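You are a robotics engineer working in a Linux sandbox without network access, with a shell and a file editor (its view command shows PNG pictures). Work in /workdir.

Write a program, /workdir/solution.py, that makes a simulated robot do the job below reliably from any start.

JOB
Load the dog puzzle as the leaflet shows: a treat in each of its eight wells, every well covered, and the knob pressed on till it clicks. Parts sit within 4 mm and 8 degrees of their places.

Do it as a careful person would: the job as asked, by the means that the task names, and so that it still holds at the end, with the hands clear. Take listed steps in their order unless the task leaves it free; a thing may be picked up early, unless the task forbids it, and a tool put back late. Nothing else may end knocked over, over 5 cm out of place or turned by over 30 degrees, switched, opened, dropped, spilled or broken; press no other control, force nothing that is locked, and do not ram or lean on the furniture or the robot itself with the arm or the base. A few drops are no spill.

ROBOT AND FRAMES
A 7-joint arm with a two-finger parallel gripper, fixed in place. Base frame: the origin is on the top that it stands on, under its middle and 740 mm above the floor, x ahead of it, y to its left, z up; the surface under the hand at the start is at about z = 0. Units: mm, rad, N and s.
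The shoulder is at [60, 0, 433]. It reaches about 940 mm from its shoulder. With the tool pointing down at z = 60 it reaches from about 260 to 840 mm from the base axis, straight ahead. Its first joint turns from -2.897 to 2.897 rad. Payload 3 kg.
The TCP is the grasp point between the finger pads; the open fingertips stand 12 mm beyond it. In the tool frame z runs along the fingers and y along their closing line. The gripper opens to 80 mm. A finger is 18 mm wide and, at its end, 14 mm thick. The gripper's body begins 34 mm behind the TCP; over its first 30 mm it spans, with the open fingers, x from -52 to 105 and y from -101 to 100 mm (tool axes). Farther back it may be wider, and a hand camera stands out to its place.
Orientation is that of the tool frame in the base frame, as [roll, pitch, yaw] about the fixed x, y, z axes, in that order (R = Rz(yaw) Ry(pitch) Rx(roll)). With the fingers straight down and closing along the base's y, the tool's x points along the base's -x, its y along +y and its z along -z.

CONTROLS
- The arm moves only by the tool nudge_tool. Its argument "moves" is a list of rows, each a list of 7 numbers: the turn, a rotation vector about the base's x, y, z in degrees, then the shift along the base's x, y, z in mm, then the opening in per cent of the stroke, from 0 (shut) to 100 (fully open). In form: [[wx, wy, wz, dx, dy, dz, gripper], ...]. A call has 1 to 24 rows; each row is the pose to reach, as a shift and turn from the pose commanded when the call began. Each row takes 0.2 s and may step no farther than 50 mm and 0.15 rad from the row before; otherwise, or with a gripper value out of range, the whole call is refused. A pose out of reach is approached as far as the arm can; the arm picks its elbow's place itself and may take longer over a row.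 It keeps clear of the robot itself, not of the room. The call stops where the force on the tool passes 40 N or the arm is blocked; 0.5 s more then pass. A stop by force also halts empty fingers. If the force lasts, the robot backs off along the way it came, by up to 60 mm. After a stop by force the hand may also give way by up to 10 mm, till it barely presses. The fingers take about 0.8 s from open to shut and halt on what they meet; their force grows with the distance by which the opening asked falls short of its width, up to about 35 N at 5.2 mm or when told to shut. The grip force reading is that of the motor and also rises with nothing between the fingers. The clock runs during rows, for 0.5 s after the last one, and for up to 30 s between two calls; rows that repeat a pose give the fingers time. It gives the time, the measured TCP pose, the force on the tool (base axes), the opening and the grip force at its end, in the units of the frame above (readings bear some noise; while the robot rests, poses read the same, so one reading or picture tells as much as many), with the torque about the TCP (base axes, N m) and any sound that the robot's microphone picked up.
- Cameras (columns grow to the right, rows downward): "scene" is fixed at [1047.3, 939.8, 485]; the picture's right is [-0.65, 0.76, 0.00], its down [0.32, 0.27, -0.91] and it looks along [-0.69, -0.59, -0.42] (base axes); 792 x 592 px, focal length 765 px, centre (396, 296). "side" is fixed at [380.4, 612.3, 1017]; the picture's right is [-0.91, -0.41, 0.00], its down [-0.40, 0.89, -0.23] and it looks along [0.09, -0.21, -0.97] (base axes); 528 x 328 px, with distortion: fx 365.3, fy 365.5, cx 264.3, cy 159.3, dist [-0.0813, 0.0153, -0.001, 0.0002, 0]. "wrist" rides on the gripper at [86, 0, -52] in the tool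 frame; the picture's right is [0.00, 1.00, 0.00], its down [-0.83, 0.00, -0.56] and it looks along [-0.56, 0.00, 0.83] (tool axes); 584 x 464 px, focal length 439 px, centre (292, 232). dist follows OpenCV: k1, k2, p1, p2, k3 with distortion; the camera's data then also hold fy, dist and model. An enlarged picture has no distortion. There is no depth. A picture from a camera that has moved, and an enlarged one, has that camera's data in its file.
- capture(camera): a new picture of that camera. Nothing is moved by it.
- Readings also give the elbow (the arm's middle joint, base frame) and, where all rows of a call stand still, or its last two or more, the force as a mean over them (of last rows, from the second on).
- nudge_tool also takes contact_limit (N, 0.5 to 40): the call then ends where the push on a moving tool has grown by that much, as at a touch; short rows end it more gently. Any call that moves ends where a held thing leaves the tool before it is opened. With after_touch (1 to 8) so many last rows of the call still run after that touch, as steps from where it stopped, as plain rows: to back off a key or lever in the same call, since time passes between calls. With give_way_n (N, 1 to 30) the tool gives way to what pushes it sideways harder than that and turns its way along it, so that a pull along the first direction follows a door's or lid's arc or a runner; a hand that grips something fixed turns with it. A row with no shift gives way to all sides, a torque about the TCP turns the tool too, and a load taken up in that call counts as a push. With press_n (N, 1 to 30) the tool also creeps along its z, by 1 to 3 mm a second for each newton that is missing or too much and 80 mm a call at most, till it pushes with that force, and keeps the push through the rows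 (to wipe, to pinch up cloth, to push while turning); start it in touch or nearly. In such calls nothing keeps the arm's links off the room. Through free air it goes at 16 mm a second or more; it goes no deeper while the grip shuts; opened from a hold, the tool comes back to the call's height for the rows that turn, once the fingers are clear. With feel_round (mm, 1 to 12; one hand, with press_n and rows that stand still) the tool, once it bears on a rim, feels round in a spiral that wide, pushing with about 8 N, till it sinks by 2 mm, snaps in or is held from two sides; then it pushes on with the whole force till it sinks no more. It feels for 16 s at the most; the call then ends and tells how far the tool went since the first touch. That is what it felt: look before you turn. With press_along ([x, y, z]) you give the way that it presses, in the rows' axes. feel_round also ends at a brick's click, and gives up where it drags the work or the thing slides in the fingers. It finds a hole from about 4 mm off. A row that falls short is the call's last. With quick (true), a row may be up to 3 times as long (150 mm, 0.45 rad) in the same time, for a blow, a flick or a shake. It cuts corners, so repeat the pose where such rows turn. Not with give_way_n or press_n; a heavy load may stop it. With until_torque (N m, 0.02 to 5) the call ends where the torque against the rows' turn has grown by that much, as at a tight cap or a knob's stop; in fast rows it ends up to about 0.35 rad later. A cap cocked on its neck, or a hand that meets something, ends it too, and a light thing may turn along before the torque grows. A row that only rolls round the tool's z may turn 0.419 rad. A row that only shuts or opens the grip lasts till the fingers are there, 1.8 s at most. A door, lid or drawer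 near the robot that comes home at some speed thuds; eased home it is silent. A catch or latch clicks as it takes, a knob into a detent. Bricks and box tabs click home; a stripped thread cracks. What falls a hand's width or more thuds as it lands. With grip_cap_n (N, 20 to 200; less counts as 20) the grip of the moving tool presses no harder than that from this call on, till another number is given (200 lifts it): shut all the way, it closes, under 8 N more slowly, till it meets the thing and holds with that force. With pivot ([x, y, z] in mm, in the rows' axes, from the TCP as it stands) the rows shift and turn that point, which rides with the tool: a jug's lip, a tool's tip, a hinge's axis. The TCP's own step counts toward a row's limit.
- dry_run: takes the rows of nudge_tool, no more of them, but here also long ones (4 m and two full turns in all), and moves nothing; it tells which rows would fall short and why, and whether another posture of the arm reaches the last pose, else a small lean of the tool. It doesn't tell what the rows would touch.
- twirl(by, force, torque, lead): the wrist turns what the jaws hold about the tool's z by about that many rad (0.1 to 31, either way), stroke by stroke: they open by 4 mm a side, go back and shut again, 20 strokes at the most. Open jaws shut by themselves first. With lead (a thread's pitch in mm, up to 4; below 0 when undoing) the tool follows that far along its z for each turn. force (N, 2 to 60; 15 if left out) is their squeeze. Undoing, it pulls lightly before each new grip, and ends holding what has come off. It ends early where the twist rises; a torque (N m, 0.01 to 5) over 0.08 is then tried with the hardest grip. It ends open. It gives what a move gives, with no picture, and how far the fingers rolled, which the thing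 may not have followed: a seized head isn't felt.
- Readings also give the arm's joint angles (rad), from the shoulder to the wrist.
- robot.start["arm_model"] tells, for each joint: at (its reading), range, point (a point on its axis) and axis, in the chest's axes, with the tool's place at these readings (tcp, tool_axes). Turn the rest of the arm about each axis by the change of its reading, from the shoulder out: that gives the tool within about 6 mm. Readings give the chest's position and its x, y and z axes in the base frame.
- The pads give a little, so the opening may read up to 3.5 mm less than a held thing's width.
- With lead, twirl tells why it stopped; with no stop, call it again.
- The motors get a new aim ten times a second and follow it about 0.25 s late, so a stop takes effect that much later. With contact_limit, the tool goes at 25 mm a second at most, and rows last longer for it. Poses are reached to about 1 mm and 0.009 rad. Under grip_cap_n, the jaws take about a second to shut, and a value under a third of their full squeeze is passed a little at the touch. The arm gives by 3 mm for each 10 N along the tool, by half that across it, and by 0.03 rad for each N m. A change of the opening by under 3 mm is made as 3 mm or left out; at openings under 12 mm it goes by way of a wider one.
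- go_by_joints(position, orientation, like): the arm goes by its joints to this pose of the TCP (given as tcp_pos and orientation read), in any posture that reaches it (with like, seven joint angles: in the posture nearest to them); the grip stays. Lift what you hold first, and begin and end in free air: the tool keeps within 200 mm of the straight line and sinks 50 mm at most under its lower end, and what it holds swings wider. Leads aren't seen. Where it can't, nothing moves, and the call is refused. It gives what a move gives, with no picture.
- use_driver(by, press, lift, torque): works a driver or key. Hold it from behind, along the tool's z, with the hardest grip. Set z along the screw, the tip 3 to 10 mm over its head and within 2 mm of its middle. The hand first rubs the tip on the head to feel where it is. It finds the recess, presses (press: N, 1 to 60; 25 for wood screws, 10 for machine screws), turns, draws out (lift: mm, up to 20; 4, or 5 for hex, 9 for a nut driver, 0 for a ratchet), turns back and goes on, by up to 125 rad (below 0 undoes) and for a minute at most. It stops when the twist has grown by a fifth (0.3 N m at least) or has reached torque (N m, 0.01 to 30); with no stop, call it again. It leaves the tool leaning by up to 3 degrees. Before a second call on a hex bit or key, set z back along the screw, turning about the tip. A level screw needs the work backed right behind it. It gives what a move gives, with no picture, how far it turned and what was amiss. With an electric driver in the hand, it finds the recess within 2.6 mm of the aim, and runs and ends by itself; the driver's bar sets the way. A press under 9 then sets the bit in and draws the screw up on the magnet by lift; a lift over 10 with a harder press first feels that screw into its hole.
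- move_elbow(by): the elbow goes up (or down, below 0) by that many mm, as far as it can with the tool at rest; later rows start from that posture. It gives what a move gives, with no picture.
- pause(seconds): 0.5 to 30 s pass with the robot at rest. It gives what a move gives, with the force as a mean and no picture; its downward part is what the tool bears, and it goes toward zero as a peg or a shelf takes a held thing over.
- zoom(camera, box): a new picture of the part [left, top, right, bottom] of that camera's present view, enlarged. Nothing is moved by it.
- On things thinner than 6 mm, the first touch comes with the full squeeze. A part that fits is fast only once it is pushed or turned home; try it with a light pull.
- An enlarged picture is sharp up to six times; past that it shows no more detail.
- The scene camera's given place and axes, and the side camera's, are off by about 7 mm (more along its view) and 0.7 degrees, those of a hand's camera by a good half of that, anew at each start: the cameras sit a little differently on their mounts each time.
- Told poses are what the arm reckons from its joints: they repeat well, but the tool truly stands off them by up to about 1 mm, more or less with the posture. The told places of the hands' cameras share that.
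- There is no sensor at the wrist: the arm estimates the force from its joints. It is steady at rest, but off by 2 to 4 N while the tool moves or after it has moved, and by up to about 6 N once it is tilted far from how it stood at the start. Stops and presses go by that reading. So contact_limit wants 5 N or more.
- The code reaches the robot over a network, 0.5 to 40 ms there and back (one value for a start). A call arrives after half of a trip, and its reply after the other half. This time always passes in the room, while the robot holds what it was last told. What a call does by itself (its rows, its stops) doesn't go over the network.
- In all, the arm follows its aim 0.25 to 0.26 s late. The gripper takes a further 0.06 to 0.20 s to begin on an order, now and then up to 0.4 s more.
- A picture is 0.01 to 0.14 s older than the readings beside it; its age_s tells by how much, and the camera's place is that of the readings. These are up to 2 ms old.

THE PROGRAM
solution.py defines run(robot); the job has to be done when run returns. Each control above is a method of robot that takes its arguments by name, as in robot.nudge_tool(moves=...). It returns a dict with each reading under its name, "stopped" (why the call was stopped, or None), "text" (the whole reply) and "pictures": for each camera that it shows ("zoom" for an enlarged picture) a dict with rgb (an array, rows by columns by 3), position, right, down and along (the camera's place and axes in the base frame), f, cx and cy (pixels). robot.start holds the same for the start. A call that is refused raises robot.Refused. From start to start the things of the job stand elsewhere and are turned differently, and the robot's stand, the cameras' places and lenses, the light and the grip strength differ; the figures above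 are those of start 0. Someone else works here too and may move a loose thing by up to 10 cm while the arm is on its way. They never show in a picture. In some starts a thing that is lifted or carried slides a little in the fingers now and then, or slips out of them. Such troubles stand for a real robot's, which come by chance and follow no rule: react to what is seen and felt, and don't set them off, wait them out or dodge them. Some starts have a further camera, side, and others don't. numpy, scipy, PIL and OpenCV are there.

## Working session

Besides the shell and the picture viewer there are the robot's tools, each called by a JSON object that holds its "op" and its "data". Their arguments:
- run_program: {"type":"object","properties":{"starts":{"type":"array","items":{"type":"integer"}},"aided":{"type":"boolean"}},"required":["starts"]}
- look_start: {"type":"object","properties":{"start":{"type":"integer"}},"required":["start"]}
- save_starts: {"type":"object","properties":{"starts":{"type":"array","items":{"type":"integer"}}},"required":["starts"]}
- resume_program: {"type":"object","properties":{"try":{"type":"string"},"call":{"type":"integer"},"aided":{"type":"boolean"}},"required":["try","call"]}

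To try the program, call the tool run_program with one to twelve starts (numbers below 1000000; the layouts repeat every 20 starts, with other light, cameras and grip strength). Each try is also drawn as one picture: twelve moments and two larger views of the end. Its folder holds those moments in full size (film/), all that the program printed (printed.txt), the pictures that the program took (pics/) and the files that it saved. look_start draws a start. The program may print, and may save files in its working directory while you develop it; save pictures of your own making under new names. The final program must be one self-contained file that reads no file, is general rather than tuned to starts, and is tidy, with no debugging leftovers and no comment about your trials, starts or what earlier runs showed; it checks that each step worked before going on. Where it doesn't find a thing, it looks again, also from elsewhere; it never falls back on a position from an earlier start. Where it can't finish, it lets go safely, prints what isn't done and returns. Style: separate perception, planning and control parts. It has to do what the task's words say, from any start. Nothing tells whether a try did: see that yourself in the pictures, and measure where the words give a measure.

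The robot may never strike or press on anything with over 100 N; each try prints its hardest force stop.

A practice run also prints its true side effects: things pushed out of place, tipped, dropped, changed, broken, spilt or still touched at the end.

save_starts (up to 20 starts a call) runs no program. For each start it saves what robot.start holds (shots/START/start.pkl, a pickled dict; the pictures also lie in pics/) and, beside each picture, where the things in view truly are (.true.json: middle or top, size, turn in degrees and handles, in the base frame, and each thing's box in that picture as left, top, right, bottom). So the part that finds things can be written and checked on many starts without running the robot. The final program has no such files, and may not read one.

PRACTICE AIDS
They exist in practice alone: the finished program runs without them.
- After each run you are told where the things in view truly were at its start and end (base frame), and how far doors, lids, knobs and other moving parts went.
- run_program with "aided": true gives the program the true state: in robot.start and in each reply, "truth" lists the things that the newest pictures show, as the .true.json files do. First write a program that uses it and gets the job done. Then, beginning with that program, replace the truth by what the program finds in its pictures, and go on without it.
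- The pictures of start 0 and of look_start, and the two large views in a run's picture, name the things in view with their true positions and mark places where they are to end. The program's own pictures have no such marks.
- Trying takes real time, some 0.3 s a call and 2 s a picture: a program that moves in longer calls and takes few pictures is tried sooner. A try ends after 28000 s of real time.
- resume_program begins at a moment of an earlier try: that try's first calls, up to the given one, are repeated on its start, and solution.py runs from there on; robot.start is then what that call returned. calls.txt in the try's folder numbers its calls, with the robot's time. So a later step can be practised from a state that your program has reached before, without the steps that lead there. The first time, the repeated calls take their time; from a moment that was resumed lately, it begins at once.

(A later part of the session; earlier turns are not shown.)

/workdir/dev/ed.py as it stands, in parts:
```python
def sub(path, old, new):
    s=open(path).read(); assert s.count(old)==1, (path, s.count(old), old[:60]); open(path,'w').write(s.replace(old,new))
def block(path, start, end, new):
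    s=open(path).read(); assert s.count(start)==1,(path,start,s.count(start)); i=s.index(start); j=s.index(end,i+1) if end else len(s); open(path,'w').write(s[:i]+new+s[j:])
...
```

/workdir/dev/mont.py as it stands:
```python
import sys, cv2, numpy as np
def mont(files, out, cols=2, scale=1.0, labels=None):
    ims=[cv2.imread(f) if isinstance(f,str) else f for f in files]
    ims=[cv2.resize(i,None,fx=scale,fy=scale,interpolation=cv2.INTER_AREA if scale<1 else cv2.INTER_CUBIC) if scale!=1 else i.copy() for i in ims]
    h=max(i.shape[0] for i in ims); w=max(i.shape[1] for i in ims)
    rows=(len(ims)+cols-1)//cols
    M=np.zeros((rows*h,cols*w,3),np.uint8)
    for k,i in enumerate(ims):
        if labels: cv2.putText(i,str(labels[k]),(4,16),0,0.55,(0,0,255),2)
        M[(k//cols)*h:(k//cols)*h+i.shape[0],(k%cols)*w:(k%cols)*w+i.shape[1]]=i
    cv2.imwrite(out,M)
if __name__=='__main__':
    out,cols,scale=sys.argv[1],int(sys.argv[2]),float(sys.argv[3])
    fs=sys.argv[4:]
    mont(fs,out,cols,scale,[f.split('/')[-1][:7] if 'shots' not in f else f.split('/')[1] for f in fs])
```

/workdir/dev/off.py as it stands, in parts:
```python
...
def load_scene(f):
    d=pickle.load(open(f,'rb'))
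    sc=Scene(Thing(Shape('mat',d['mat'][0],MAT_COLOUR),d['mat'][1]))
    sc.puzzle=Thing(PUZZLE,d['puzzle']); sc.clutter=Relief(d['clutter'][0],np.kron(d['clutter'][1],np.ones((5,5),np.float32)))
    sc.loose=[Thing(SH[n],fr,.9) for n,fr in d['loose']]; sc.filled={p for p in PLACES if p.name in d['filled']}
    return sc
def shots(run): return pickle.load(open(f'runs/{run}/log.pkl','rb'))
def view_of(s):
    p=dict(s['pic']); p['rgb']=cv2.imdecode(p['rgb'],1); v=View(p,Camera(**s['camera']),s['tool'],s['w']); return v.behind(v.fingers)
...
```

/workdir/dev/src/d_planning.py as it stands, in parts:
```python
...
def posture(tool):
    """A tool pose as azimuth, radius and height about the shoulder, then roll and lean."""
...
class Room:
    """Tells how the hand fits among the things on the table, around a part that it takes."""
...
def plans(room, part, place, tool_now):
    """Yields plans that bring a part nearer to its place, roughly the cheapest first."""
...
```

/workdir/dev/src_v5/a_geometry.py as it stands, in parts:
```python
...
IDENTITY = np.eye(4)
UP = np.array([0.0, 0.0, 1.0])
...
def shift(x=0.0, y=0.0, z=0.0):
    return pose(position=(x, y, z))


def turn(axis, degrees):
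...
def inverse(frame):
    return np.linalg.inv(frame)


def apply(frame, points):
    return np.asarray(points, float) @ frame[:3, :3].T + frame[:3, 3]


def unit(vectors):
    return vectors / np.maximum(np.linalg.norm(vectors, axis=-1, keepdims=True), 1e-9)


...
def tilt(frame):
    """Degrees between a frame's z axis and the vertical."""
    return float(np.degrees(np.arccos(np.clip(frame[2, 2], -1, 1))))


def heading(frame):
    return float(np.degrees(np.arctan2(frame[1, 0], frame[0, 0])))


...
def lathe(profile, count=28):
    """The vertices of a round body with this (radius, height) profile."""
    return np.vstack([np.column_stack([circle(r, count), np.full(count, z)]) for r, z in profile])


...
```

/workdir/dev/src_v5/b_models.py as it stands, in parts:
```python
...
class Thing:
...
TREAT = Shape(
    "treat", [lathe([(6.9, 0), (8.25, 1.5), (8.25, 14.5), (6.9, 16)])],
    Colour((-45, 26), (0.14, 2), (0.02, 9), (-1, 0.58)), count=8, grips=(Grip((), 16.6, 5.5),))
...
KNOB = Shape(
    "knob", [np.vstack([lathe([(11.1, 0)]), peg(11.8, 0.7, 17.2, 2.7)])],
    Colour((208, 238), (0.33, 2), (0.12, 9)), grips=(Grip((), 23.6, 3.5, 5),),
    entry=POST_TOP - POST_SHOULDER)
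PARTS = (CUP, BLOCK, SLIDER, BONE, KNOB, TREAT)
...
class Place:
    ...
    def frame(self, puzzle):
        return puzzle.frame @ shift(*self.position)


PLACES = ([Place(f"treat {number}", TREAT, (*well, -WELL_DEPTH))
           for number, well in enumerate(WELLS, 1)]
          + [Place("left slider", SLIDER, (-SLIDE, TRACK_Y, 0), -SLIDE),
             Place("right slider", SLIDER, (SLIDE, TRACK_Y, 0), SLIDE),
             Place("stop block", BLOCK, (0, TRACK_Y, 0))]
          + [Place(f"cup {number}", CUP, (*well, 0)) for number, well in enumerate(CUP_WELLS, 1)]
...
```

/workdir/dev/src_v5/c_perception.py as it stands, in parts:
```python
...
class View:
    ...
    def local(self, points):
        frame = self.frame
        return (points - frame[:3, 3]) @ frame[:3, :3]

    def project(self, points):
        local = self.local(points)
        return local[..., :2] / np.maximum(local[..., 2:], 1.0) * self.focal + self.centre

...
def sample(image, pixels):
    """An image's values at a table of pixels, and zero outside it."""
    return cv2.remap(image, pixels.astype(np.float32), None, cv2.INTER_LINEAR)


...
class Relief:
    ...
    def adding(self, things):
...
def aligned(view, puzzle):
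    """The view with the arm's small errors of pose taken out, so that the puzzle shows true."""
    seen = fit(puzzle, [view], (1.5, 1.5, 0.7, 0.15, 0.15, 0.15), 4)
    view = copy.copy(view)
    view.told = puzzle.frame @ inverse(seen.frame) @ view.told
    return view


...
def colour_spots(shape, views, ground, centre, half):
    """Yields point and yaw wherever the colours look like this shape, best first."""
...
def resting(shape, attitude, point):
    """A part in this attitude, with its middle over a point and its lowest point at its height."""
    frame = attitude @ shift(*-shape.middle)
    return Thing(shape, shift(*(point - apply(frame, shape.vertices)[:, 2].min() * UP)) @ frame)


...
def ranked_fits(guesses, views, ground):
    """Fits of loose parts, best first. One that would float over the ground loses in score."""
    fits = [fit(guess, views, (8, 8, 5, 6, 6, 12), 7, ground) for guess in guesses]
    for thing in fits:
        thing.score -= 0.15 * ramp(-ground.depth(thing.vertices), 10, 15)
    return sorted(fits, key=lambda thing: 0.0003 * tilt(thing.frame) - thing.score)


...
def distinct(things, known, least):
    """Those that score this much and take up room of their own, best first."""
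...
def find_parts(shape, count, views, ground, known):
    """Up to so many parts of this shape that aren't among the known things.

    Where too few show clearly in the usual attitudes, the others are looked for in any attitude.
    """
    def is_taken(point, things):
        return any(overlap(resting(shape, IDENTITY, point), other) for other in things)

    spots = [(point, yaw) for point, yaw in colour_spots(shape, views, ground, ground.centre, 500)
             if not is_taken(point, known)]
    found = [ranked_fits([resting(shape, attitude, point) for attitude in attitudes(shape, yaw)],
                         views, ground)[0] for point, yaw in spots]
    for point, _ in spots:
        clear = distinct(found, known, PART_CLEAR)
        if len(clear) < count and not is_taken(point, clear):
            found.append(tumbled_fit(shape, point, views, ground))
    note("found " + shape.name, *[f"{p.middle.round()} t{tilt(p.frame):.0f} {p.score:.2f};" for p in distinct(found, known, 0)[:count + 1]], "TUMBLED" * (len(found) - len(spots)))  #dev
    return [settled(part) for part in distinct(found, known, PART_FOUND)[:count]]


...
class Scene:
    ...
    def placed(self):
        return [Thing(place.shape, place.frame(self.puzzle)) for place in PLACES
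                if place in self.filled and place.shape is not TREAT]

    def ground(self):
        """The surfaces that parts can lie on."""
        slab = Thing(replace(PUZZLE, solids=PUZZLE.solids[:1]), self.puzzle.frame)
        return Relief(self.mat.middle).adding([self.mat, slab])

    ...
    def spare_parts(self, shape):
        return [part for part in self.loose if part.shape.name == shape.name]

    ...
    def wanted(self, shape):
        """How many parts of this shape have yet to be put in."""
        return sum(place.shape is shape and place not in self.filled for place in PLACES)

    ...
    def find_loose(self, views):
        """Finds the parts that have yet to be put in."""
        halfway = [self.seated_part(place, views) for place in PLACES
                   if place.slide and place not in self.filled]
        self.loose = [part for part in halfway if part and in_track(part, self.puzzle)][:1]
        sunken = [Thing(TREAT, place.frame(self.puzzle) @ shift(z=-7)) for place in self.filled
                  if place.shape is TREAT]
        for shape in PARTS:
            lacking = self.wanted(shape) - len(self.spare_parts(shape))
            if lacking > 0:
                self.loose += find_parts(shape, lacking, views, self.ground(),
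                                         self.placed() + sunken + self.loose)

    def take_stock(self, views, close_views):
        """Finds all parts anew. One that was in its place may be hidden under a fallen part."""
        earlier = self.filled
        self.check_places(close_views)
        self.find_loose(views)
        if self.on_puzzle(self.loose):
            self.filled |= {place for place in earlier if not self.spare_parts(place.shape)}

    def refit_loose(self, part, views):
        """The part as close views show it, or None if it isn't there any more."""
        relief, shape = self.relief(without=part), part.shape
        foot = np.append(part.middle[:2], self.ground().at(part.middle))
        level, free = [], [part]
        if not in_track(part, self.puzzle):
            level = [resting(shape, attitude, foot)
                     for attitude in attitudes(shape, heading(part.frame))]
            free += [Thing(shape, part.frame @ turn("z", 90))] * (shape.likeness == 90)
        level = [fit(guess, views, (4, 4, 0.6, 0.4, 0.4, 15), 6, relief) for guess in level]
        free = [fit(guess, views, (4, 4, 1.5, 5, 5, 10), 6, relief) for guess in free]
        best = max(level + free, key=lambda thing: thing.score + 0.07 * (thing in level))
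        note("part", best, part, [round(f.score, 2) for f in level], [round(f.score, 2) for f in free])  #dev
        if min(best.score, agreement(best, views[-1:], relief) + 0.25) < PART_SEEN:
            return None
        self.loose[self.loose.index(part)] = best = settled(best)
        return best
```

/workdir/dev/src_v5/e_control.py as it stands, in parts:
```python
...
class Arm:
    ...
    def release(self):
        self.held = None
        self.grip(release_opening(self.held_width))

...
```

```bash
cd /workdir; cat dev/src/d_planning.py
```

```text
# ======================================================================================
# Planning
# ======================================================================================

FINGERS_DOWN = turn("y", 180)   # at roll 0, with the camera on the robot's side of the hand
PITCHES = (0, 10, -10, 20, -20, -26, 28, 35, 42, 48)
LOOK_HEIGHT = 80.0              # over a grasp or a place, for the first look at it
RELEASE_GAP = 5.0               # by which each finger opens to let go
DRAG = 40.0                     # how far a hemmed-in part is dragged


def pitched(pitch):
    """The tool, fingers down, with the middle of its pads at the origin and its camera raised."""
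    return FINGERS_DOWN @ turn("y", pitch) @ shift(z=-PAD_MIDDLE)


def posture(tool):
    """A tool pose as azimuth, radius and height about the shoulder, then roll and lean."""
    offset = tool[:3, 3] - SHOULDER
    azimuth = np.degrees(np.arctan2(offset[1], offset[0]))
    rotation = (turn("z", -azimuth) @ tool)[:3, :3]
    lean = unit(np.cross(-UP, rotation[:, 2])) * np.arccos(np.clip(-rotation[2, 2], -1, 1))
    level = Rotation.from_rotvec(-lean).as_matrix() @ rotation
    roll = (np.degrees(np.arctan2(-level[1, 0], -level[0, 0])) + 135) % 360 - 135
    return np.array([azimuth, np.hypot(*offset[:2]), tool[2, 3], roll, *np.degrees(lean[:2])])


def tool_at(values):
    azimuth, radius, height, roll, *lean = values
    return (shift(*SHOULDER[:2]) @ turn("z", azimuth) @ shift(radius, 0, height)
            @ twist([0, 0, 0, *np.radians(lean), 0]) @ turn("z", roll) @ FINGERS_DOWN)


def outward(tool):
    return unit((tool[:3, 3] - SHOULDER) * (1, 1, 0))


def wrist(tool):
    axis, away = tool[:3, 2], outward(tool)
    return tool[:3, 3] - WRIST_TO_TCP * axis - WRIST_OFFSET * unit(away - (away @ axis) * axis)


def forearm(tool):
    """The direction from the elbow to the wrist, with the elbow at its highest."""
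    arm = wrist(tool) - SHOULDER
    span = np.linalg.norm(arm)
    cosine = np.clip((FOREARM ** 2 + span ** 2 - UPPER_ARM ** 2) / (2 * FOREARM * span), -1, 1)
    return cosine * unit(arm) - np.sqrt(1 - cosine ** 2) * unit(np.cross(arm, np.cross(UP, arm)))


def bend(tool):
    """The angle by which the hand points lower than the forearm's axis."""
    arm, hand = (np.degrees(np.arctan2(way[2], way @ outward(tool)))
                 for way in (forearm(tool), tool[:3, 2]))
    return arm - FOREARM_SKEW - hand


def stretch(tool):
    return float(np.linalg.norm(wrist(tool) - SHOULDER))


def within_reach(tool):
    """The pose, shifted away from the robot or toward it where the arm could not reach it."""
    arm, away = wrist(tool) - SHOULDER, outward(tool)
    wanted = np.clip(np.linalg.norm(arm), LEAST_STRETCH + 3, MOST_STRETCH)
    out = arm @ away
    return shift(*away * (np.sqrt(max(wanted ** 2 - arm @ arm + out ** 2, 0)) - out)) @ tool


def above(tool, height):
    return within_reach(shift(z=height) @ tool)


def before(tool, height):
    """The pose above a grasp from which the open fingers pass down on either side of the part."""
    closing = tool[:3, 1]
    return within_reach(shift(*height * unit(UP - closing[2] * closing)) @ tool)


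def strain(tool):
    """How awkward a pose is for the arm; infinite if it or the way up from it is out of reach."""
    _, _, _, roll, sideways, forward = posture(tool)
    near, far = stretch(shift(z=25) @ tool), stretch(tool)
    lean = np.hypot(sideways, forward)
    if not (LEAST_ROLL < roll < MOST_ROLL and near > LEAST_STRETCH and far < MOST_STRETCH
            and lean < 52 and bend(above(tool, LOOK_HEIGHT)) > LEAST_BEND):
        return np.inf
    return (lean / 8 + abs(sideways) / 12 + 3 * ramp(abs(roll - 45), 110, 150)
            + 6 * ramp(far, MOST_STRETCH - 25, MOST_STRETCH)
            + 3 * ramp(near, LEAST_STRETCH + 40, LEAST_STRETCH))


def swing(first, second):
    """The cost of turning the hand from one pose to the other."""
    return float(np.linalg.norm((posture(first) - posture(second))[3:])) / 90


def surface_points(boxes, spacing):
    points = []
    for box in boxes:
        axes = [np.linspace(*ends, int(np.ptp(ends) / spacing) + 2) for ends in box]
        grid = corners(*axes)
        points.append(grid[((grid == grid.min(axis=0)) | (grid == grid.max(axis=0))).any(axis=1)])
    return np.vstack(points)


BODY_POINTS = surface_points(HAND_BODY[:5], 12)
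FLANGE_POINTS = surface_points(HAND_BODY[5:], 22)
WRIST_POINTS = lathe([(WRIST_RADIUS, side) for side in np.linspace(*WRIST_SIDES, 7)], 12)


def arm_points(tool):
    """Points on the wrist's housing and on the lower half of the forearm."""
    axis = tool[:3, 2]
    left = unit(np.cross(outward(tool), axis))
    housing = WRIST_POINTS @ np.array([axis, np.cross(left, axis), left]) + wrist(tool)
    return np.vstack([housing - length * forearm(tool) for length in (0, 80, 160)])


@functools.cache
def finger_points(opening):
    return surface_points(finger_boxes(opening), 4)


class Room:
    """Tells how the hand fits among the things on the table, around a part that it takes."""

    def __init__(self, scene, part=None):
        self.scene = scene
        bare = scene.relief(without=part)
        self.clutter = scene.clutter.widened(4)
        self.close, self.wide = bare.widened(2), bare.joined(self.clutter).widened(6)
        self.part = Relief(bare.centre).adding([part] if part else [])
        self.far = self.wide.joined(self.clutter.widened(12)).joined(self.part)

    def body_depth(self, tool):
        """By how much the hand's body and the wrist are too low."""
        body = apply(tool, BODY_POINTS)
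        upper = np.vstack([apply(tool, FLANGE_POINTS), arm_points(tool)])
        return max(self.wide.depth(body) + 4, self.clutter.depth(body) + 8,
                   self.far.depth(upper) + 12)

    def finger_depth(self, tool, opening):
        """By how much the fingers are too low. The clutter's rough outline may hide free nooks."""
        points = apply(tool, finger_points(opening))
        return max(self.close.depth(points) + 2, self.clutter.depth(points) - 30)

    def crowding(self, tool, opening):
        """A cost for fingers and body that come near other things."""
        body, fingers = apply(tool, BODY_POINTS), apply(tool, finger_points(opening))
        brush = np.maximum(self.clutter.at(fingers) - fingers[:, 2], 0).mean()
        return (3 * (self.wide.depth(fingers) > -1.5) + 15 * np.sqrt(brush)
                + 2 * ramp(self.far.depth(body), -15, 0))

    def route(self, start, goal, opening, held=None):
        """Legs up, across and down, with the crossing as low as the things on the way allow."""
        first, last = posture(start), posture(goal)
        change = abs(last - first)
        count = int(max(np.radians(change[0]) * max(first[1], last[1]), change[1],
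                        3 * change[3:].max()) / 20) + 1
        values = np.linspace(first, last, count + 1)
        points = np.vstack([finger_points(opening), BODY_POINTS, FLANGE_POINTS]
                           + ([] if held is None else held.solids))
        slant = np.linspace(first[2], last[2], count + 1)
        for cruise in np.append(np.arange(min(first[2], last[2]), 500, 6.0), 500):
            values[:, 2] = np.maximum(slant, cruise)
            across = [within_reach(tool_at(row)) for row in values]
            if all(self.far.depth(np.vstack([apply(tool, points), arm_points(tool)])) < -14
                   for tool in across):
                break
        return [rising(start, across[0]), across, rising(goal, across[-1])[::-1] + [goal]]


def rising(low, high):
    """Poses from low up to high: straight up for as long as that is within reach."""
    rise = high[2, 3] - low[2, 3]
    return [above(low, height) for height in np.linspace(0, rise, int(rise / 25) + 2)[1:]]


@dataclass
class Grasp:
    tool: np.ndarray
    width: float
    opening: float
    cost: float


def release_opening(width):
    return width + 2 * RELEASE_GAP


def is_lying(part):
    return tilt(part.frame) > 50


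def standing_grips(part):
    """Yields tool poses on the grips of a part that stands, each with its grip and a cost."""
    for grip in part.shape.grips:
        closings = ([(angle + skew, abs(skew) / 2) for angle in grip.headings for skew in (0, -18, 18)]
                    or [(angle - heading(part.frame), 0) for angle in range(0, 360, 15)])
        for (angle, cost), pitch, aside in itertools.product(closings, PITCHES,
                                                             {0, grip.play, -grip.play}):
            height = grip.height + 1.5 * abs(np.sin(np.radians(2 * pitch)))
            tool = part.frame @ turn("z", angle - 90) @ shift(aside, 0, height) @ pitched(pitch)
            yield tool, grip, grip.cost + cost + abs(aside) / 2


def lying_grips(part):
    """The same for a part that has tumbled: across its body or, if it is low, by its faces."""
    shape, axis = part.shape, part.frame[:3, 2]
    across = list(part.frame[:3, :2].T) if shape.symmetry else [unit(np.cross(UP, axis))]
    waist = shift(*apply(part.frame, WAIST * UP))
    for closing in across + [axis] * int(shape.height < 20):
        if abs(closing[2]) < 0.25 and 10 < np.ptp(part.vertices @ closing) < 60:
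            width = round(np.ptp(part.solids[0] @ closing), 1)
            grip = Grip((), width, floor=0, spare=5 if shape.stubby else 12)
            bearing = np.degrees(np.arctan2(closing[1], closing[0]))
            for side, pitch, aside in itertools.product((90, 270), range(-26, 53, 6), (0, -5, 5)):
                yield waist @ turn("z", bearing + side) @ shift(aside) @ pitched(pitch), grip, 0


def closes_along_track(tool, puzzle):
    return abs(tool[:3, 1] @ puzzle.frame[:3, 0]) > 0.99


def has_failed(scene, tool):
    """How many grasps much like this one have gone wrong."""
    return sum(distance(tool, other) < 12 and abs(tool[:3, 1] @ other[:3, 1]) > 0.9
               and tool[:3, 2] @ other[:3, 2] > 0.98 for other in scene.failed_grasps)


def grasps(room, part, tool_now):
    """The grasps on a part that the hand has room for, cheapest first."""
    found, puzzle = [], room.scene.puzzle
    to_slide = in_track(part, puzzle)
    for tool, grip, cost in (lying_grips if is_lying(part) else standing_grips)(part):
        cost += strain(tool) + 6 * has_failed(room.scene, tool)
        if np.isinf(cost) or to_slide and not closes_along_track(tool, puzzle):
            continue
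        for gap in (9, 5):
            opening = grip.width + 2 * gap
            rise = max(0, room.finger_depth(tool, opening), room.finger_depth(tool, grip.width))
            raised = shift(z=rise) @ tool
            if (rise <= grip.spare and room.body_depth(raised) <= 0
                    and room.part.depth(apply(raised, BODY_POINTS)) < -2):
                crowding = room.crowding(raised, opening)
                extra = rise / 3 + (9 - gap) / 2 + crowding + swing(tool_now, tool)
                found.append(Grasp(raised, grip.width, opening, cost + extra))
                if crowding < 3:
                    break
    return sorted(found, key=lambda grasp: grasp.cost)


def squeezed(part, tool, fully):
    """The part in the tool's frame, centred by the fingers and, if they closed fully, squared up."""
    frame = inverse(tool) @ part.frame
    if fully and part.shape.grips[0].headings:
        closing = heading(inverse(frame) @ turn("z", 90))
        frame = frame @ turn("z", (closing + 45) % 90 - 45)
    return Thing(part.shape, shift(y=-apply(frame, part.shape.middle)[1]) @ frame)


def ways_into(room, place, held, opening, tool_now):
    """The costs and tool poses that put a held part down into its place, cheapest first."""
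    found, goal = [], place.frame(room.scene.puzzle)
    for yaw in np.arange(0, 360, place.shape.symmetry or 15):
        stops = [goal @ shift(x=-slide) @ turn("z", yaw) @ inverse(held.frame)
                 for slide in dict.fromkeys((place.slide, 0))]
        tool, cost = stops[0], max(map(strain, stops))
        if np.isinf(cost):
            continue
        rise = max(max(room.finger_depth(stop, opening), room.body_depth(stop)) for stop in stops)
        if place.shape is TREAT:        # the fingers can't follow it into the well
            tool, fall = shift(z=rise) @ tool, rise - WELL_DEPTH + 5
            cost += fall / 2 if fall < TRACK_HEIGHT + 10 else np.inf
        else:
            cost += 4 * max(rise - 0.5, 0) if rise < 2 else np.inf
        if place.slide and not closes_along_track(tool, room.scene.puzzle):
            cost += 5                   # it has to be gripped anew for the slide
        if np.isfinite(cost):
            found.append((cost + swing(tool_now, tool) + room.crowding(tool, opening) / 2, tool))
    return sorted(found, key=lambda way: way[0])


def free_spots(room, shape, count=5):
    """Points of the mat that lie well clear of everything and in easy reach."""
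    points = room.wide.grid(room.scene.mat.middle, 300, 5)
    clear = 5 * ndimage.distance_transform_edt(points[..., 2] == MAT_TOP) - shape.radius
    radius = np.linalg.norm((points - SHOULDER)[..., :2], axis=-1)
    merit = np.minimum(clear, 70) - 0.4 * np.maximum(abs(radius - 520) - 110, 0)
    merit[clear < 4] = -np.inf
    spots = []
    while len(spots) < count and np.isfinite(merit.max()):
        spots.append(points[np.unravel_index(merit.argmax(), merit.shape)])
        merit[np.linalg.norm(points - spots[-1], axis=-1) < 50] = -np.inf
    return spots


def put_down_leans(held):
    """The costs and leaning poses of the hand in which a held part can be let go on a flat top.

    A part that can't be turned quite upright is let go tilted, to rock onto its underside or at
    least nearer to it. A stubby one may also be laid on its side, for a better grasp.
    """
    found, by_faces = [], abs(held.frame[1, 2]) > 0.9
    for pitch, sideways in itertools.product(range(-28, 53, 2), (0, -22, 22) if by_faces else (0,)):
        hand = turn("x", sideways) @ pitched(pitch)
        part = Thing(held.shape, hand @ held.frame)
        lean = tilt(part.frame)
        lean = min(lean, 180 - lean) if held.shape.reversible else lean
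        on_side = held.shape.stubby and abs(lean - 90) < 3
        cost = 27 if on_side else lean / 2.5 + 15 * (lean > 32)
        if apply(hand, BODY_POINTS)[:, 2].min() > part.foot + 4:
            found.append((cost + abs(pitch) / 8, hand))
    return sorted(found, key=lambda option: option[0])


def ways_down(room, spots, held, opening, tool_now):
    """Yields costs and tool poses that put a held part on the mat, roughly the cheapest first."""
    for (cost, hand), spot in itertools.product(put_down_leans(held), spots):
        attitude = pose((hand @ held.frame)[:3, :3])
        tools = [resting(held.shape, turn("z", yaw) @ attitude, spot).frame @ inverse(held.frame)
                 for yaw in range(0, 360, 20)]
        efforts = [strain(tool) + swing(tool_now, tool) - (180 - tilt(hand)) / 8 for tool in tools]
        for index in np.argsort(efforts)[:np.isfinite(efforts).sum()]:
            rise = max(0, room.finger_depth(tools[index], opening))
            tool = shift(z=rise) @ tools[index]
            if rise < 4 and room.body_depth(tool) <= 0:
                yield cost + efforts[index] + rise, tool


@dataclass
class Plan:
    """A grasp with the pose for letting go: at the place, or on the mat for a better grasp."""
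    grasp: Grasp
    release: np.ndarray
    staged: bool
    cost: float


def plans(room, part, place, tool_now):
    """Yields plans that bring a part nearer to its place, roughly the cheapest first."""
    waiting, spots = [], free_spots(room, part.shape)
    least = 6 if place.position[:2] in TRACK_WELLS and place.shape is TREAT else 2
    for grasp in grasps(room, part, tool_now):
        waiting.sort(key=lambda plan: plan.cost)
        while waiting and waiting[0].cost <= grasp.cost + least + 1:
            yield waiting.pop(0)
        held = Thing(part.shape, inverse(grasp.tool) @ part.frame)
        hold = held, release_opening(grasp.width), grasp.tool
        direct = [] if is_lying(part) else ways_into(room, place, *hold)[:2]
        waiting += [Plan(grasp, tool, False, grasp.cost + cost) for cost, tool in direct]
        if not direct or direct[0][0] > 12:
            for cost, tool in itertools.islice(ways_down(room, spots, *hold), 1):
                waiting.append(Plan(grasp, tool, True, grasp.cost + cost + 12))
    yield from sorted(waiting, key=lambda plan: plan.cost)


def way_into_open(room, part):
    """The level shift that brings a part farthest from the things that stand higher than it lies."""
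    cell = 4
    points = room.wide.grid(part.middle, 160, cell)
    footprint = np.argwhere(room.part.at(points) > 0)
    clear = np.minimum(cell * ndimage.distance_transform_edt(points[..., 2] < part.foot + 4), 50)

    def openness(way):
        return sum(clear[tuple(np.rint(footprint + share * way[::-1] / cell).astype(int).T)].mean()
                   for share in (0.5, 1))

    return np.append(max(circle(DRAG, 16), key=openness), 0)


def ways_to_drag(room, part, way, tool_now):
    """The costs and tool poses that set the shut fingertips on a part, with room to drag it."""
    points, found = room.part.grid(part.middle, 70, 4), []
    inner = points[ndimage.binary_erosion(points[..., 2] > 0)]
    for point, roll in itertools.product(inner, range(0, 360, 30)):
        tool = shift(*point[:2], part.foot + 10 + TIP_LENGTH) @ turn("z", roll) @ FINGERS_DOWN
        ends = tool, shift(*way) @ tool
        cost = max(map(strain, ends)) + np.hypot(*(point - part.middle - way)[:2]) / 3
        if np.isfinite(cost) and all(max(room.finger_depth(end, 0), room.body_depth(end)) <= 0
                                     for end in ends):
            found.append((cost + swing(tool_now, tool), tool))
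    return sorted(found, key=lambda option: option[0])


def looking(eye, target, right):
    """The tool pose that puts the wrist camera at eye, aimed at target."""
    along = unit(target - eye)
    right = unit(right - (right @ along) * along)
    return pose(np.column_stack([right, np.cross(along, right), along]), eye) @ inverse(CAMERA_MOUNT)


def overview_poses(target, offsets=(0,)):
    """High poses that look down on a point, side by side at these offsets."""
    away = outward(shift(*target))
    radius = np.clip(np.linalg.norm((target - SHOULDER)[:2]), 260, 560)
    eye, right = SHOULDER * (1, 1, 0) + radius * away + 580 * UP, np.cross(UP, away)
    return [shift(*offset * right) @ looking(eye, target, right) for offset in offsets]


def survey_targets(mat, half_x, half_y):
    return apply(mat.frame, prism(rectangle(half_x, half_y), 0, 0)[::2])


def puzzle_poses(puzzle):
    """Poses that show the whole puzzle from opposite sides."""
    azimuth = posture(puzzle.frame)[0]
    tools = [turn("z", azimuth + roll) @ FINGERS_DOWN @ turn("y", 10) for roll in (-70, 110)]
    return [within_reach(shift(*puzzle.middle - apply(tool @ CAMERA_MOUNT, (0, 0, 380))) @ tool)
            for tool in tools]
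```

```bash
cd /workdir; cat dev/src/e_control.py; cat dev/t_tum.py; cat dev/off.py; cat dev/src/z_dev.py
```

```text
# ======================================================================================
# Control
# ======================================================================================

class Mishap(Exception):
    """A step went otherwise than planned, so the table needs a fresh look."""


class Arm:
    """Moves the tool through poses. Rows count from the commanded pose, which is kept here."""
    ROWS, ROW_TURN = 20, 0.13
    LIGHT_SQUEEZE = 2.8         # asked this much short of a soft part's width, the jaws press lightly
    LIGHT_CAP, NO_CAP = 20, 200

    def __init__(self, robot):
        self.robot = robot
        self.reading = robot.start
        self.aim = self.tool
        self.opening = FULL_OPENING
        self.camera = Camera()
        self.held = None        # the part in the fingers, in the tool's frame
        self.held_width = 0.0
        self.heard = ""

    @property
    def tool(self):
        rotation = Rotation.from_euler("xyz", self.reading["orientation"]).as_matrix()
        return pose(rotation, self.reading["tcp_pos"])

    @property
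    def width(self):
        return self.reading["gripper_width"]

    @property
    def is_squeezing(self):
        return self.reading["gripper_force"] > 1.0 and self.width > 5

    @property
    def has_heard_click(self):
        return "snap" in self.heard or "click" in self.heard

    def rows(self, poses):
        return [[*map(float, np.degrees(rotation_between(self.aim, target))),
                 *map(float, (target - self.aim)[:3, 3]), 100 * self.opening / FULL_OPENING]
                for target in poses]

    def can_follow(self, *paths):
        picks = [path[pick] for path in paths
                 for pick in np.unique(np.linspace(0, len(path) - 1, 8).round().astype(int))]
        try:
            reply = self.robot.dry_run(moves=self.rows(picks))
        except self.robot.Refused:
            note("dry refused")  #dev
            return False
        note("dry", reply["text"][:150]) if "would fall short" in reply else None  #dev
        return "would fall short" not in reply

    def send(self, poses, **options):
        """One call of rows; returns why it was stopped, if it was."""
        self.reading = self.robot.nudge_tool(moves=self.rows(poses), **options)
        self.heard += str(self.reading.get("heard", ""))
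        stopped = self.reading["stopped"]
        note_move(self, poses[-1], options)  #dev
        if not stopped:
            self.aim = poses[-1]
        elif "on the row's line" in stopped:
            way = unit((poses[-1] - self.aim)[:3, 3])
            self.aim = shift(*way * (way @ (self.tool - self.aim)[:3, 3])) @ self.aim
        else:
            self.aim = self.tool
        if self.held is not None and not self.is_squeezing:
            name, self.held = self.held.shape.name, None
            raise Mishap(f"the {name} slipped out")
        return stopped

    def follow(self, path, step=40.0, **options):
        """Goes through these poses in short rows; returns why it was stopped, if it was."""
        poses = []
        for start, end in zip([self.aim, *path], path):
            count = max(distance(start, end) / step,
                        np.linalg.norm(rotation_between(start, end)) / self.ROW_TURN)
            poses += [between(start, end, share)
                      for share in np.linspace(0, 1, int(np.ceil(count - 0.01)) + 1)[1:]]
        for first in range(0, len(poses), self.ROWS):
            rows = poses[first:first + self.ROWS]
            stopped = self.send(rows + rows[-1:], **options)
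            if stopped:
                return stopped
        return None

    def move(self, path, step=40.0):
        """Goes through free air."""
        stopped = self.follow(path, step)
        if stopped or distance(self.tool, self.aim) > 4:
            self.aim = self.tool
            raise Mishap(f"the arm did not get through ({stopped})")
        self.aim = between(self.aim, self.tool, 0.15)

    def feel(self, goal, step=2.5, limit=7.0):
        """Goes gently toward a pose; True if it met something on the way."""
        return bool(self.follow([goal], step, contact_limit=limit))

    def wipe(self, way):
        """Shifts the tool while it presses lightly on what it touches, then lifts it off."""
        self.follow([shift(*way) @ self.aim], 4, press_n=8)
        self.follow([shift(z=20) @ self.aim], 10)
        self.aim = self.tool

    def grip(self, opening, **options):
        self.opening = opening
        self.send([self.aim] * 3, **options)

    def clasp(self, width, soft):
        """Closes on a part of this width, lightly if it is soft; True if it is then held."""
        self.grip(width + 3.3, grip_cap_n=self.LIGHT_CAP if soft else self.NO_CAP)
        if soft and self.is_squeezing:
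            return False
        self.grip(width - self.LIGHT_SQUEEZE if soft else 0)
        return self.is_squeezing and -4 < self.width - width < 2.5

    def release(self):
        self.held = None
        self.grip(release_opening(self.held_width))

    def untwist(self):
        """Brings the elbow back over the line from shoulder to wrist, where it has drifted off."""
        if abs(self.reading["joint angles"][2]) > 0.3:
            before = self.reading["joint angles"]  #dev
            self.reading = self.robot.move_elbow(by=150)
            note("elbow", np.round(before, 2), np.round(self.reading["joint angles"], 2), self.reading["stopped"], (self.tool - self.aim)[:3, 3].round(1))  #dev
        if abs(self.reading["joint angles"][2]) > 0.9 and self.aim[2, 3] > 330:
            azimuth, _, _, roll, *_ = np.radians(posture(self.aim))
            self.reading = self.robot.go_by_joints(
                position=self.reading["tcp_pos"], orientation=self.reading["orientation"],
                like=[float(azimuth), 0, 0, 2, 0, 1.5, float(-roll)])
            self.aim = self.tool
            note("joints", np.round(self.reading["joint angles"], 2), self.reading["stopped"])  #dev

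    def look(self):
        """A wrist picture with the fingers masked."""
        picture = self.robot.capture(camera="wrist")["pictures"]["wrist"]
        view = View(picture, self.camera, self.tool, self.width)
        note_view(view, picture, self)  #dev
        return view.behind(view.fingers)


exec(open('dev/off.py').read())
import re
from multiprocessing import Pool
def work(a):
    global note
    run,n=a; out=[]
    def note(*a): out.append(' '.join(map(str,a))) if a[0].startswith('found') and a[-1] else None
    S=shots(run); L=open(f'runs/{run}/log.txt').read().splitlines()
    end=[i for i,l in enumerate(L) if l.startswith('filled')][n-1]; start=max([0]+[i for i,l in enumerate(L[:end]) if 'MISHAP' in l or 'put down' in l])
    v=[int(re.findall(r'view (\d+)',l)[0]) for l in L[start:end] if ' view ' in l]; v=v[-18:] if len(v)>=18 else v[-10:]
    sc=load_scene(f'runs/{run}/scene{n}.pkl'); views=[aligned(view_of(S[k]),sc.puzzle) for k in v]
    t=time.time(); sc.find_loose(views); return run,n,round(time.time()-t),out
with Pool(2) as P:
    for r in P.map(work,[(a.split(':')[0],int(a.split(':')[1])) for a in sys.argv[1:]],1): print(*r)
import pickle,json,sys,time,glob
sys.path.insert(0,'dev')
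from mont import mont
exec(''.join(open(f'dev/src/{n}.py').read() for n in ('a_geometry','b_models','c_perception','d_planning')))
np.set_printoptions(suppress=True,linewidth=200,precision=1)
def note(*a): pass
SH={s.name:s for s in PARTS+(PUZZLE,)}
N={'meaty dog treat':TREAT,'sliding cover':SLIDER,'stop block':BLOCK,'hiding cup':CUP,'swivel bone':BONE,'dog puzzle base':PUZZLE}
def draw(view,things,relief=None,reach=1.0,z=1):
    im=cv2.resize(view.smooth[...,::-1].astype(np.uint8),None,fx=z,fy=z,interpolation=cv2.INTER_CUBIC).copy()
    fr=cv2.resize(view.free,None,fx=z,fy=z)<.5; im[fr]=im[fr]*.7+(50,0,50)
    for t in things:
        e=measure_edges(t,view,reach,relief)
        if e is None: continue
        for p,o,s,sc in zip(view.project(e.points),e.offsets,e.strengths,e.scale):
            ok=s*np.exp(-.5*o*o/(1+(.45*sc)**2))>.5
            cv2.circle(im,tuple(np.rint((p+.5)*z-.5).astype(int).tolist()),0 if z*sc<1.5 else 1,(0,255,0) if ok else (0,0,255),-1)
    return im
def load_scene(f):
    d=pickle.load(open(f,'rb'))
    sc=Scene(Thing(Shape('mat',d['mat'][0],MAT_COLOUR),d['mat'][1]))
    sc.puzzle=Thing(PUZZLE,d['puzzle']); sc.clutter=Relief(d['clutter'][0],np.kron(d['clutter'][1],np.ones((5,5),np.float32)))
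    sc.loose=[Thing(SH[n],fr,.9) for n,fr in d['loose']]; sc.filled={p for p in PLACES if p.name in d['filled']}
    return sc
def shots(run): return pickle.load(open(f'runs/{run}/log.pkl','rb'))
def view_of(s):
    p=dict(s['pic']); p['rgb']=cv2.imdecode(p['rgb'],1); v=View(p,Camera(**s['camera']),s['tool'],s['w']); return v.behind(v.fingers)
def fits_of(s): return [Thing(SH[n].seated() if k.startswith('seated') else SH[n],(s['tool']@f if k=='held' else f)) for k,n,f in s['fits'] if n in SH]




import pickle, time, traceback
_LOG = open("log.txt", "w"); _SHOTS = []; _STATE = {"truth": None, "t0": time.time(), "clock": 0}
np.set_printoptions(suppress=True, linewidth=200)
def _fmt(a, b):
    s = f"{a.shape.name} {a.middle.round(1)} h{heading(a.frame):.1f} t{tilt(a.frame):.1f} sc {a.score:.2f}"
    if b is not None:
        s += f" d{(a.middle - b.middle).round(1)} r{np.degrees(rotation_between(b.frame, a.frame)).round(1)}"
    return s
def note(*a):
    a = list(a)
    if len(a) > 2 and isinstance(a[1], Thing):
        if _SHOTS: _SHOTS[-1]["fits"].append((a[0], a[1].shape.name, a[1].frame))
        a[1:3] = [_fmt(a[1], a[2])]
    print(*a, file=_LOG, flush=True)
def note_move(arm, want, options):
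    r = arm.reading; _STATE["clock"] = r["clock"]
    st = (r["stopped"] or "")[:110]
    print(f"  mv t{r['clock']:.0f} {want[:3,3].round(1)} e{(arm.tool-want)[:3,3].round(1)} {np.degrees(np.linalg.norm(rotation_between(want,arm.tool))):.1f} F{r['force']} w{r['gripper_width']}/{r['gripper_force']} q{np.round(r['joint angles'],1)}", options or "", r.get("heard", ""), st and "STOP " + st, file=_LOG, flush=True)
def note_view(view, picture, arm):
    p = dict(picture); p["rgb"] = cv2.imencode(".png", picture["rgb"])[1]
    _SHOTS.append(dict(pic=p, tool=view.tool, w=view.opening, camera=arm.camera.__dict__, fits=[], held=arm.held and (arm.held.shape.name, arm.held.frame)))
    print(f" view {len(_SHOTS)-1} (real {time.time()-_STATE['t0']:.0f})", file=_LOG, flush=True)
def note_scene(scene):
    n = _STATE["scenes"] = _STATE.get("scenes", 0) + 1
    h = np.maximum(scene.relief().heights, scene.clutter.heights)
    cv2.imwrite(f"scene{n}.png", cv2.applyColorMap((np.sqrt(np.clip(h/260, 0, 1))*255).astype(np.uint8), cv2.COLORMAP_TURBO)[::-1])
    pickle.dump(dict(mat=(scene.mat.shape.solids, scene.mat.frame), puzzle=scene.puzzle.frame, clutter=(scene.clutter.centre, scene.clutter.heights[::5, ::5]), loose=[(p.shape.name, p.frame) for p in scene.loose], filled=[p.name for p in scene.filled]), open(f"scene{n}.pkl", "wb"))
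    note("filled", sorted(p.name for p in scene.filled))
_run = run
def run(robot):
    try:
        _run(robot)
    except Exception:
        note(traceback.format_exc()); raise
    finally:
        pickle.dump(_SHOTS, open("log.pkl", "wb"))
```

```bash
cd /workdir; cat > dev/t_bore.py <<'EOF'
exec(open('dev/off.py').read())
import re,os
from multiprocessing import Pool
def ratio(knob,view):
    facing = knob.frame[:3, 2] @ unit(view.frame[:3, 3] - knob.middle)
    rings = lathe([(radius, KNOB.height * (facing > 0)) for radius in (1.5, 7)], 12)
    pixels = view.project(apply(knob.frame, rings)).reshape(2, 12, 2)
    if sample(view.free,pixels).min()<.99: return None
    c,r=np.median(sample(view.smooth,pixels).sum(axis=2),axis=1)
    return round(float(c/r),2),round(float(facing),2),int(view.local(knob.middle)[2])
def work(run):
    try: S=shots(run)
    except Exception: return run,[]
    out=[]
    K=[(i,f) for i,s in enumerate(S) for k,n,f in s['fits'] if k=='part' and n=='knob']
    if not K: return run,[]
    for i,f in K[:2]: out.append(ratio(Thing(KNOB,f),view_of(S[i])))
    far=[ratio(Thing(KNOB,K[0][1]),view_of(S[i])) for i in range(10)]
    return run,out,[r[0] for r in far if r]
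runs=sorted(os.listdir('runs')); runs=[r for r in runs if r[:3] in ('020','021','022','023','028','029','030','031','018','019')]
with Pool(2) as P:
    for r in P.imap(work,runs): print(*r)
S=shots('031_start62'); sc=load_scene('runs/031_start62/scene7.pkl')
views=[aligned(view_of(S[k]),sc.puzzle) for k in range(151,161)]
g=sc.ground()
for p,y in colour_spots(KNOB,views,g,g.centre,500):
    k=ranked_fits([resting(KNOB,IDENTITY,p)],views,g)[0]; print(p,k.middle,tilt(k.frame),k.score,[ratio(k,v) for v in views] if k.score>.5 else '')
EOF
python3 dev/t_bore.py
```

```text
018_start49 [(1.0, 0.85, 164), (1.04, 0.71, 119)] [1.03, 1.01, 1.04, 1.02, 1.04, 1.04, 1.01, 1.01, 1.05, 1.01]
018_start50 [(0.98, 0.85, 168), (0.96, 0.7, 123)] [1.06, 1.05, 1.05, 1.04, 1.05, 1.01, 1.02, 1.05, 1.01]
018_start53 []
018_start54 [(0.98, 0.86, 167), (0.96, 0.71, 121)] [1.02, 1.03, 1.04, 1.04, 1.01, 1.02, 1.01]
018_start55 []
018_start56 []
018_start57 [(0.99, 0.84, 162), (0.92, 0.68, 117)] [1.01, 1.02, 1.03, 1.03, 1.01, 1.01, 1.05, 1.01]
018_start58 [(0.99, 0.85, 167), (0.94, 0.7, 121)] [1.03, 1.03, 1.01, 1.02, 1.02, 1.03, 1.07, 1.04, 1.04, 1.0]
018_start59 []
019_start53 []
020_start53 []
021_start53 [(0.98, 0.85, 165), (0.8, 0.7, 121)] [1.02, 1.03, 1.01, 1.01, 1.03, 1.03, 1.03, 1.03, 1.01]
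021_start54 [(0.99, 0.86, 167), (0.97, 0.71, 121)] [1.02, 1.02, 1.04, 1.04, 1.01, 1.02, 1.01]
021_start55 [(1.03, 0.84, 171), (0.96, 0.69, 126)] [1.03, 1.0, 1.04, 1.03, 1.02, 1.0, 1.0, 1.03, 1.0]
021_start56 [(1.01, 0.84, 157), (1.05, 0.68, 113)] [1.04, 1.03, 1.05, 1.04, 1.02, 1.02, 1.02, 1.03, 1.05, 1.02]
021_start58 [(1.0, 0.85, 168), (0.93, 0.7, 121)] [1.02, 1.03, 1.02, 1.02, 1.03, 1.04, 1.04, 1.04, 1.0]
021_start59 [(1.0, 0.86, 145), (1.04, 0.67, 99)] [1.03, 1.02, 1.03, 1.04, 1.02, 1.03, 1.0, 1.02, 1.06, 1.0]
022_start60 [(0.99, 0.85, 162), (0.91, 0.7, 117)] [1.0, 1.0, 1.01, 1.03, 1.0, 0.99]
022_start61 [(1.0, 0.85, 166), (0.98, 0.7, 119)] [1.0, 0.99, 1.03, 1.03, 1.02, 1.02, 1.0, 1.02]
022_start62 [(0.98, 0.86, 164), (0.96, 0.71, 119)] [1.01, 1.02, 1.04, 1.04, 1.02, 1.02, 1.01, 1.01, 1.05, 1.0]
022_start63 [(1.01, 0.85, 160), (1.02, 0.69, 113)] [1.01, 1.0, 1.04, 1.04, 1.01, 1.01, 1.05, 1.0]
022_start64 [(1.0, 0.85, 166), (0.98, 0.7, 122)] [1.03, 1.02, 1.04, 1.04, 1.02, 1.02, 1.04, 1.03]
022_start65 [(0.98, 0.84, 164), (0.93, 0.69, 118)] [1.02, 1.02, 1.04, 1.04, 1.04, 1.02, 1.02, 1.04, 1.01]
022_start66 [(1.0, 0.85, 159), (0.96, 0.69, 114)] [1.0, 1.01, 1.05, 1.04, 1.03, 1.02, 1.0, 1.01]
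022_start67 [(1.0, 0.85, 160), (1.0, 0.7, 113)] [0.98, 1.03, 1.02, 1.03, 1.03, 1.03, 1.0, 1.0]
022_start68 [(0.99, 0.85, 163), (1.01, 0.68, 118)] [1.01, 1.02, 1.04, 1.04, 1.05, 1.03, 1.03, 1.01]
022_start69 [(1.0, 0.85, 166), (1.03, 0.7, 121)] [1.04, 1.01, 1.02, 1.01, 1.01, 1.04, 1.03, 1.05, 1.01]
023_start60 []
023_start61 []
023_start65 []
028_start46 []
028_start50 []
028_start61 []
028_start65 []
029_start46 []
029_start50 []
029_start61 []
029_start63 []
030_start46 []
030_start50 [(1.0, 0.85, 168), (0.95, 0.7, 123)] [1.07, 1.04, 1.05, 1.04, 1.04, 1.01, 1.02, 1.05, 1.0]
030_start61 [(0.99, 0.85, 165), (0.99, 0.69, 120)] [1.0, 0.99, 1.03, 1.03, 1.02, 1.02, 1.0, 1.02]
030_start63 [(1.0, 0.85, 158), (0.89, 0.69, 114)] [1.01, 1.0, 1.04, 1.04, 1.01, 1.0, 1.05, 0.99]
031_start46 [(1.0, 0.85, 158), (1.02, 0.67, 113)] [1.02, 1.0, 1.01, 1.01, 1.02, 1.04, 1.03, 0.99]
031_start62 [(0.99, 0.86, 165), (0.97, 0.71, 119)] [1.01, 1.02, 1.03, 1.04, 1.0, 1.02, 1.01, 1.0, 1.04, 1.01]
031_start65 [(0.98, 0.85, 165), (0.91, 0.69, 119)] [1.02, 1.02, 1.04, 1.04, 1.03, 1.02, 1.01, 1.04, 1.01]
031_start67 [(0.98, 0.85, 159), (1.06, 0.7, 113)] [0.99, 1.02, 1.02, 1.04, 1.04, 1.03, 1.0, 1.01]
[507.  291.   33.9] [505.7 291.9  45.3] 4.53120971703988 0.7785898360816368 [(0.33, 0.89, 535), (0.31, 0.87, 536), (0.39, 0.97, 533), (0.51, 0.99, 533), (0.42, 0.99, 503), (0.45, 0.97, 503), (0.33, 0.87, 537), (0.54, 0.82, 536), (0.34, 0.82, 391), (0.27, 0.97, 352)]
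[217. -19.   0.] [213.5 -20.    8.3] 2.777305985941736 0.1990843786270101 
[193.   7.   0.] [196.1   8.6   7.9] 2.546820359759641 0.18262539154461352 
```

```bash
cd /workdir; cat > /tmp/e1.py <<'EOF'
exec(open('/workdir/dev/ed.py').read())
block(C,'def settled(part):','def distinct(','''def is_knob_reversed(knob, views):
    """Whether the views show the knob's dark bore at the end that is taken for its top."""
    votes = 0.0
    for view in views:
        facing = knob.frame[:3, 2] @ unit(view.frame[:3, 3] - knob.middle)
        rings = lathe([(radius, KNOB.height * (facing > 0)) for radius in (1.5, 7)], 12)
        pixels = view.project(apply(knob.frame, rings)).reshape(2, 12, 2)
        if abs(facing) > 0.25 and sample(view.free, pixels).min() > 0.99:
            centre, ring = np.median(sample(view.smooth, pixels).sum(axis=2), axis=1)
            votes += facing * (0.68 - centre / (ring + 1))
    return votes > 0


def settled(part, views):
    """The part with its ends told apart, and with the measuring noise taken out of a small tilt."""
    shape, frame = part.shape, part.frame
    if tilt(frame) < (8 if shape.stubby else 2):
        frame = shift(*part.middle) @ turn("z", heading(frame)) @ shift(*-shape.middle)
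    if shape.reversible and tilt(frame) > 90 or shape is KNOB and is_knob_reversed(part, views):
        frame = frame @ shift(z=shape.height) @ turn("x", 180)
    return Thing(shape, frame, part.score)


def overlap(first, second):
    """Whether two things would take up the same room."""
    middle, margin = apply(inverse(second.frame), first.middle), np.array([2, 2, 4])
    return any(((solid.min(axis=0) - margin < middle) & (middle < solid.max(axis=0) + margin)).all()
               for solid in second.shape.solids)


''')
EOF
cat dev/ed.py
```

```text
def sub(path, old, new):
    s=open(path).read(); assert s.count(old)==1, (path, s.count(old), old[:60]); open(path,'w').write(s.replace(old,new))
def block(path, start, end, new):
    s=open(path).read(); assert s.count(start)==1,(path,start,s.count(start)); i=s.index(start); j=s.index(end,i+1) if end else len(s); open(path,'w').write(s[:i]+new+s[j:])
A,B,C,D,E_,F,Z=[f'/workdir/dev/src/{n}.py' for n in ('a_geometry','b_models','c_perception','d_planning','e_control','f_task','z_dev')]
```

```bash
cd /workdir; cat > /tmp/e1.py <<'EOF'
exec(open('/workdir/dev/ed.py').read())
block(C,'def settled(part):','def distinct(','''def is_knob_reversed(knob, views):
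    """Whether the views show the knob's dark bore at the end that is taken for its top."""
    votes = 0.0
    for view in views:
        facing = knob.frame[:3, 2] @ unit(view.frame[:3, 3] - knob.middle)
        rings = lathe([(radius, KNOB.height * (facing > 0)) for radius in (1.5, 7)], 12)
        pixels = view.project(apply(knob.frame, rings)).reshape(2, 12, 2)
        if abs(facing) > 0.25 and sample(view.free, pixels).min() > 0.99:
            centre, ring = np.median(sample(view.smooth, pixels).sum(axis=2), axis=1)
            votes += facing * (0.68 - centre / (ring + 1))
    return votes > 0


def settled(part, views):
    """The part with its ends told apart, and with the measuring noise taken out of a small tilt."""
    shape, frame = part.shape, part.frame
    if shape.reversible and tilt(frame) > 90 or shape is KNOB and is_knob_reversed(part, views):
        frame = frame @ shift(z=shape.height) @ turn("x", 180)
    if min(tilt(frame), 180 - tilt(frame)) < (8 if shape.stubby else 2):
        level = turn("z", heading(frame)) @ turn("x", 180 * (tilt(frame) > 90))
        frame = shift(*part.middle) @ level @ shift(*-shape.middle)
    return Thing(shape, frame, part.score)


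def overlap(first, second):
    """Whether two things would take up the same room."""
    middle, margin = apply(inverse(second.frame), first.middle), np.array([2, 2, 4])
    return any(((solid.min(axis=0) - margin < middle) & (middle < solid.max(axis=0) + margin)).all()
               for solid in second.shape.solids)


''')
sub(C,'[settled(part) for part in','[settled(part, views) for part in')
sub(C,'best = settled(best)','best = settled(best, views)')
block(C,'        sunken = [Thing(TREAT','    def take_stock','''        known = [Thing(place.shape, place.frame(self.puzzle)) for place in self.filled]
        grounds = [self.ground()] + [self.ground().adding(self.placed())] * bool(self.placed())
        for ground, shape in itertools.product(grounds, PARTS):
            lacking = self.wanted(shape) - len(self.spare_parts(shape))
            if lacking > 0:
                self.loose += find_parts(shape, lacking, views, ground, known + self.loose)

''')
sub(D,'''    across = list(part.frame[:3, :2].T) if shape.symmetry else [unit(np.cross(UP, axis))]
''','''    across = list(part.frame[:3, :2].T) if shape.symmetry else [unit(np.cross(UP, axis))]
    if not shape.symmetry and axis[2] < -0.97:
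        across = list(lathe([(1, 0)], 16)[:8])
''')
sub(D,'abs(lean - 90) < 3','-3 < lean - 90 < 18')
sub(D,'cost = 27 if on_side else','cost = 27 + abs(lean - 90) / 3 if on_side else')
EOF
python3 /tmp/e1.py; python3 dev/t_tum.py 031_start62:7 031_start46:15 031_start46:16; cat > /tmp/t.py <<'EOF'
exec(open('dev/off.py').read())
import re
def note(*a): print(*a) if a[0].startswith('found') else None
def views_of(run,n):
    S=shots(run); L=open(f'runs/{run}/log.txt').read().splitlines()
    end=[i for i,l in enumerate(L) if l.startswith('filled')][n-1]; start=max([0]+[i for i,l in enumerate(L[:end]) if 'MISHAP' in l or 'put down' in l])
    v=[int(re.findall(r'view (\d+)',l)[0]) for l in L[start:end] if ' view ' in l]; v=v[-18:] if len(v)>=18 else v[-10:]
    sc=load_scene(f'runs/{run}/scene{n}.pkl'); return sc,[aligned(view_of(S[k]),sc.puzzle) for k in v]
for run,n in (('031_start62',7),('031_start46',15)):
    sc,views=views_of(run,n); sc.find_loose(views)
    for part in sc.loose:
        print(part.shape.name,part.middle,tilt(part.frame),part.score)
        room=Room(sc,part); t=time.time()
        for p in itertools.islice(plans(room,part,PLACES[-1],views[-1].tool),3): print('  ',round(p.cost,1),p.staged,posture(p.grasp.tool),posture(p.release),tilt(p.release@inverse(p.grasp.tool)@part.frame),round(time.time()-t))
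EOF
python3 /tmp/t.py
```

```text
031_start62 7 1 []
031_start46 15 3 ['found knob [ 305. -135.   15.] t26 0.24; [ 247. -168.   12.] t76 0.23; TUMBLEDTUMBLEDTUMBLED']
031_start46 16 2 []
found knob [506. 292.  45.] t5 0.78; [213. -20.   8.] t3 0.20; 
knob [505.7 291.9  45.3] 180.0 0.7785898360816368
found knob [ 305. -135.   15.] t26 0.24; [ 247. -168.   12.] t76 0.23; TUMBLEDTUMBLEDTUMBLED
found knob [430. 143.  54.] t0 0.94; [ 258. -203.    6.] t3 0.23; 
knob [430.3 143.2  54.5] 0.0 0.9355573478114506
   0.3 False [ 21.1 397.   61.4 113.9   0.    0. ] [ 15.4 374.7  62.3 106.1   0.5  -0.4] 0.6311244589400948 0
   0.5 False [ 21.1 397.   61.4 113.9   0.    0. ] [ 15.4 374.7  62.3  91.1   0.5  -0.4] 0.6311244589400948 0
   0.5 False [ 21.1 397.   61.4  98.9   0.    0. ] [ 15.4 374.7  62.3 106.1   0.5  -0.4] 0.6311244589400948 1
```

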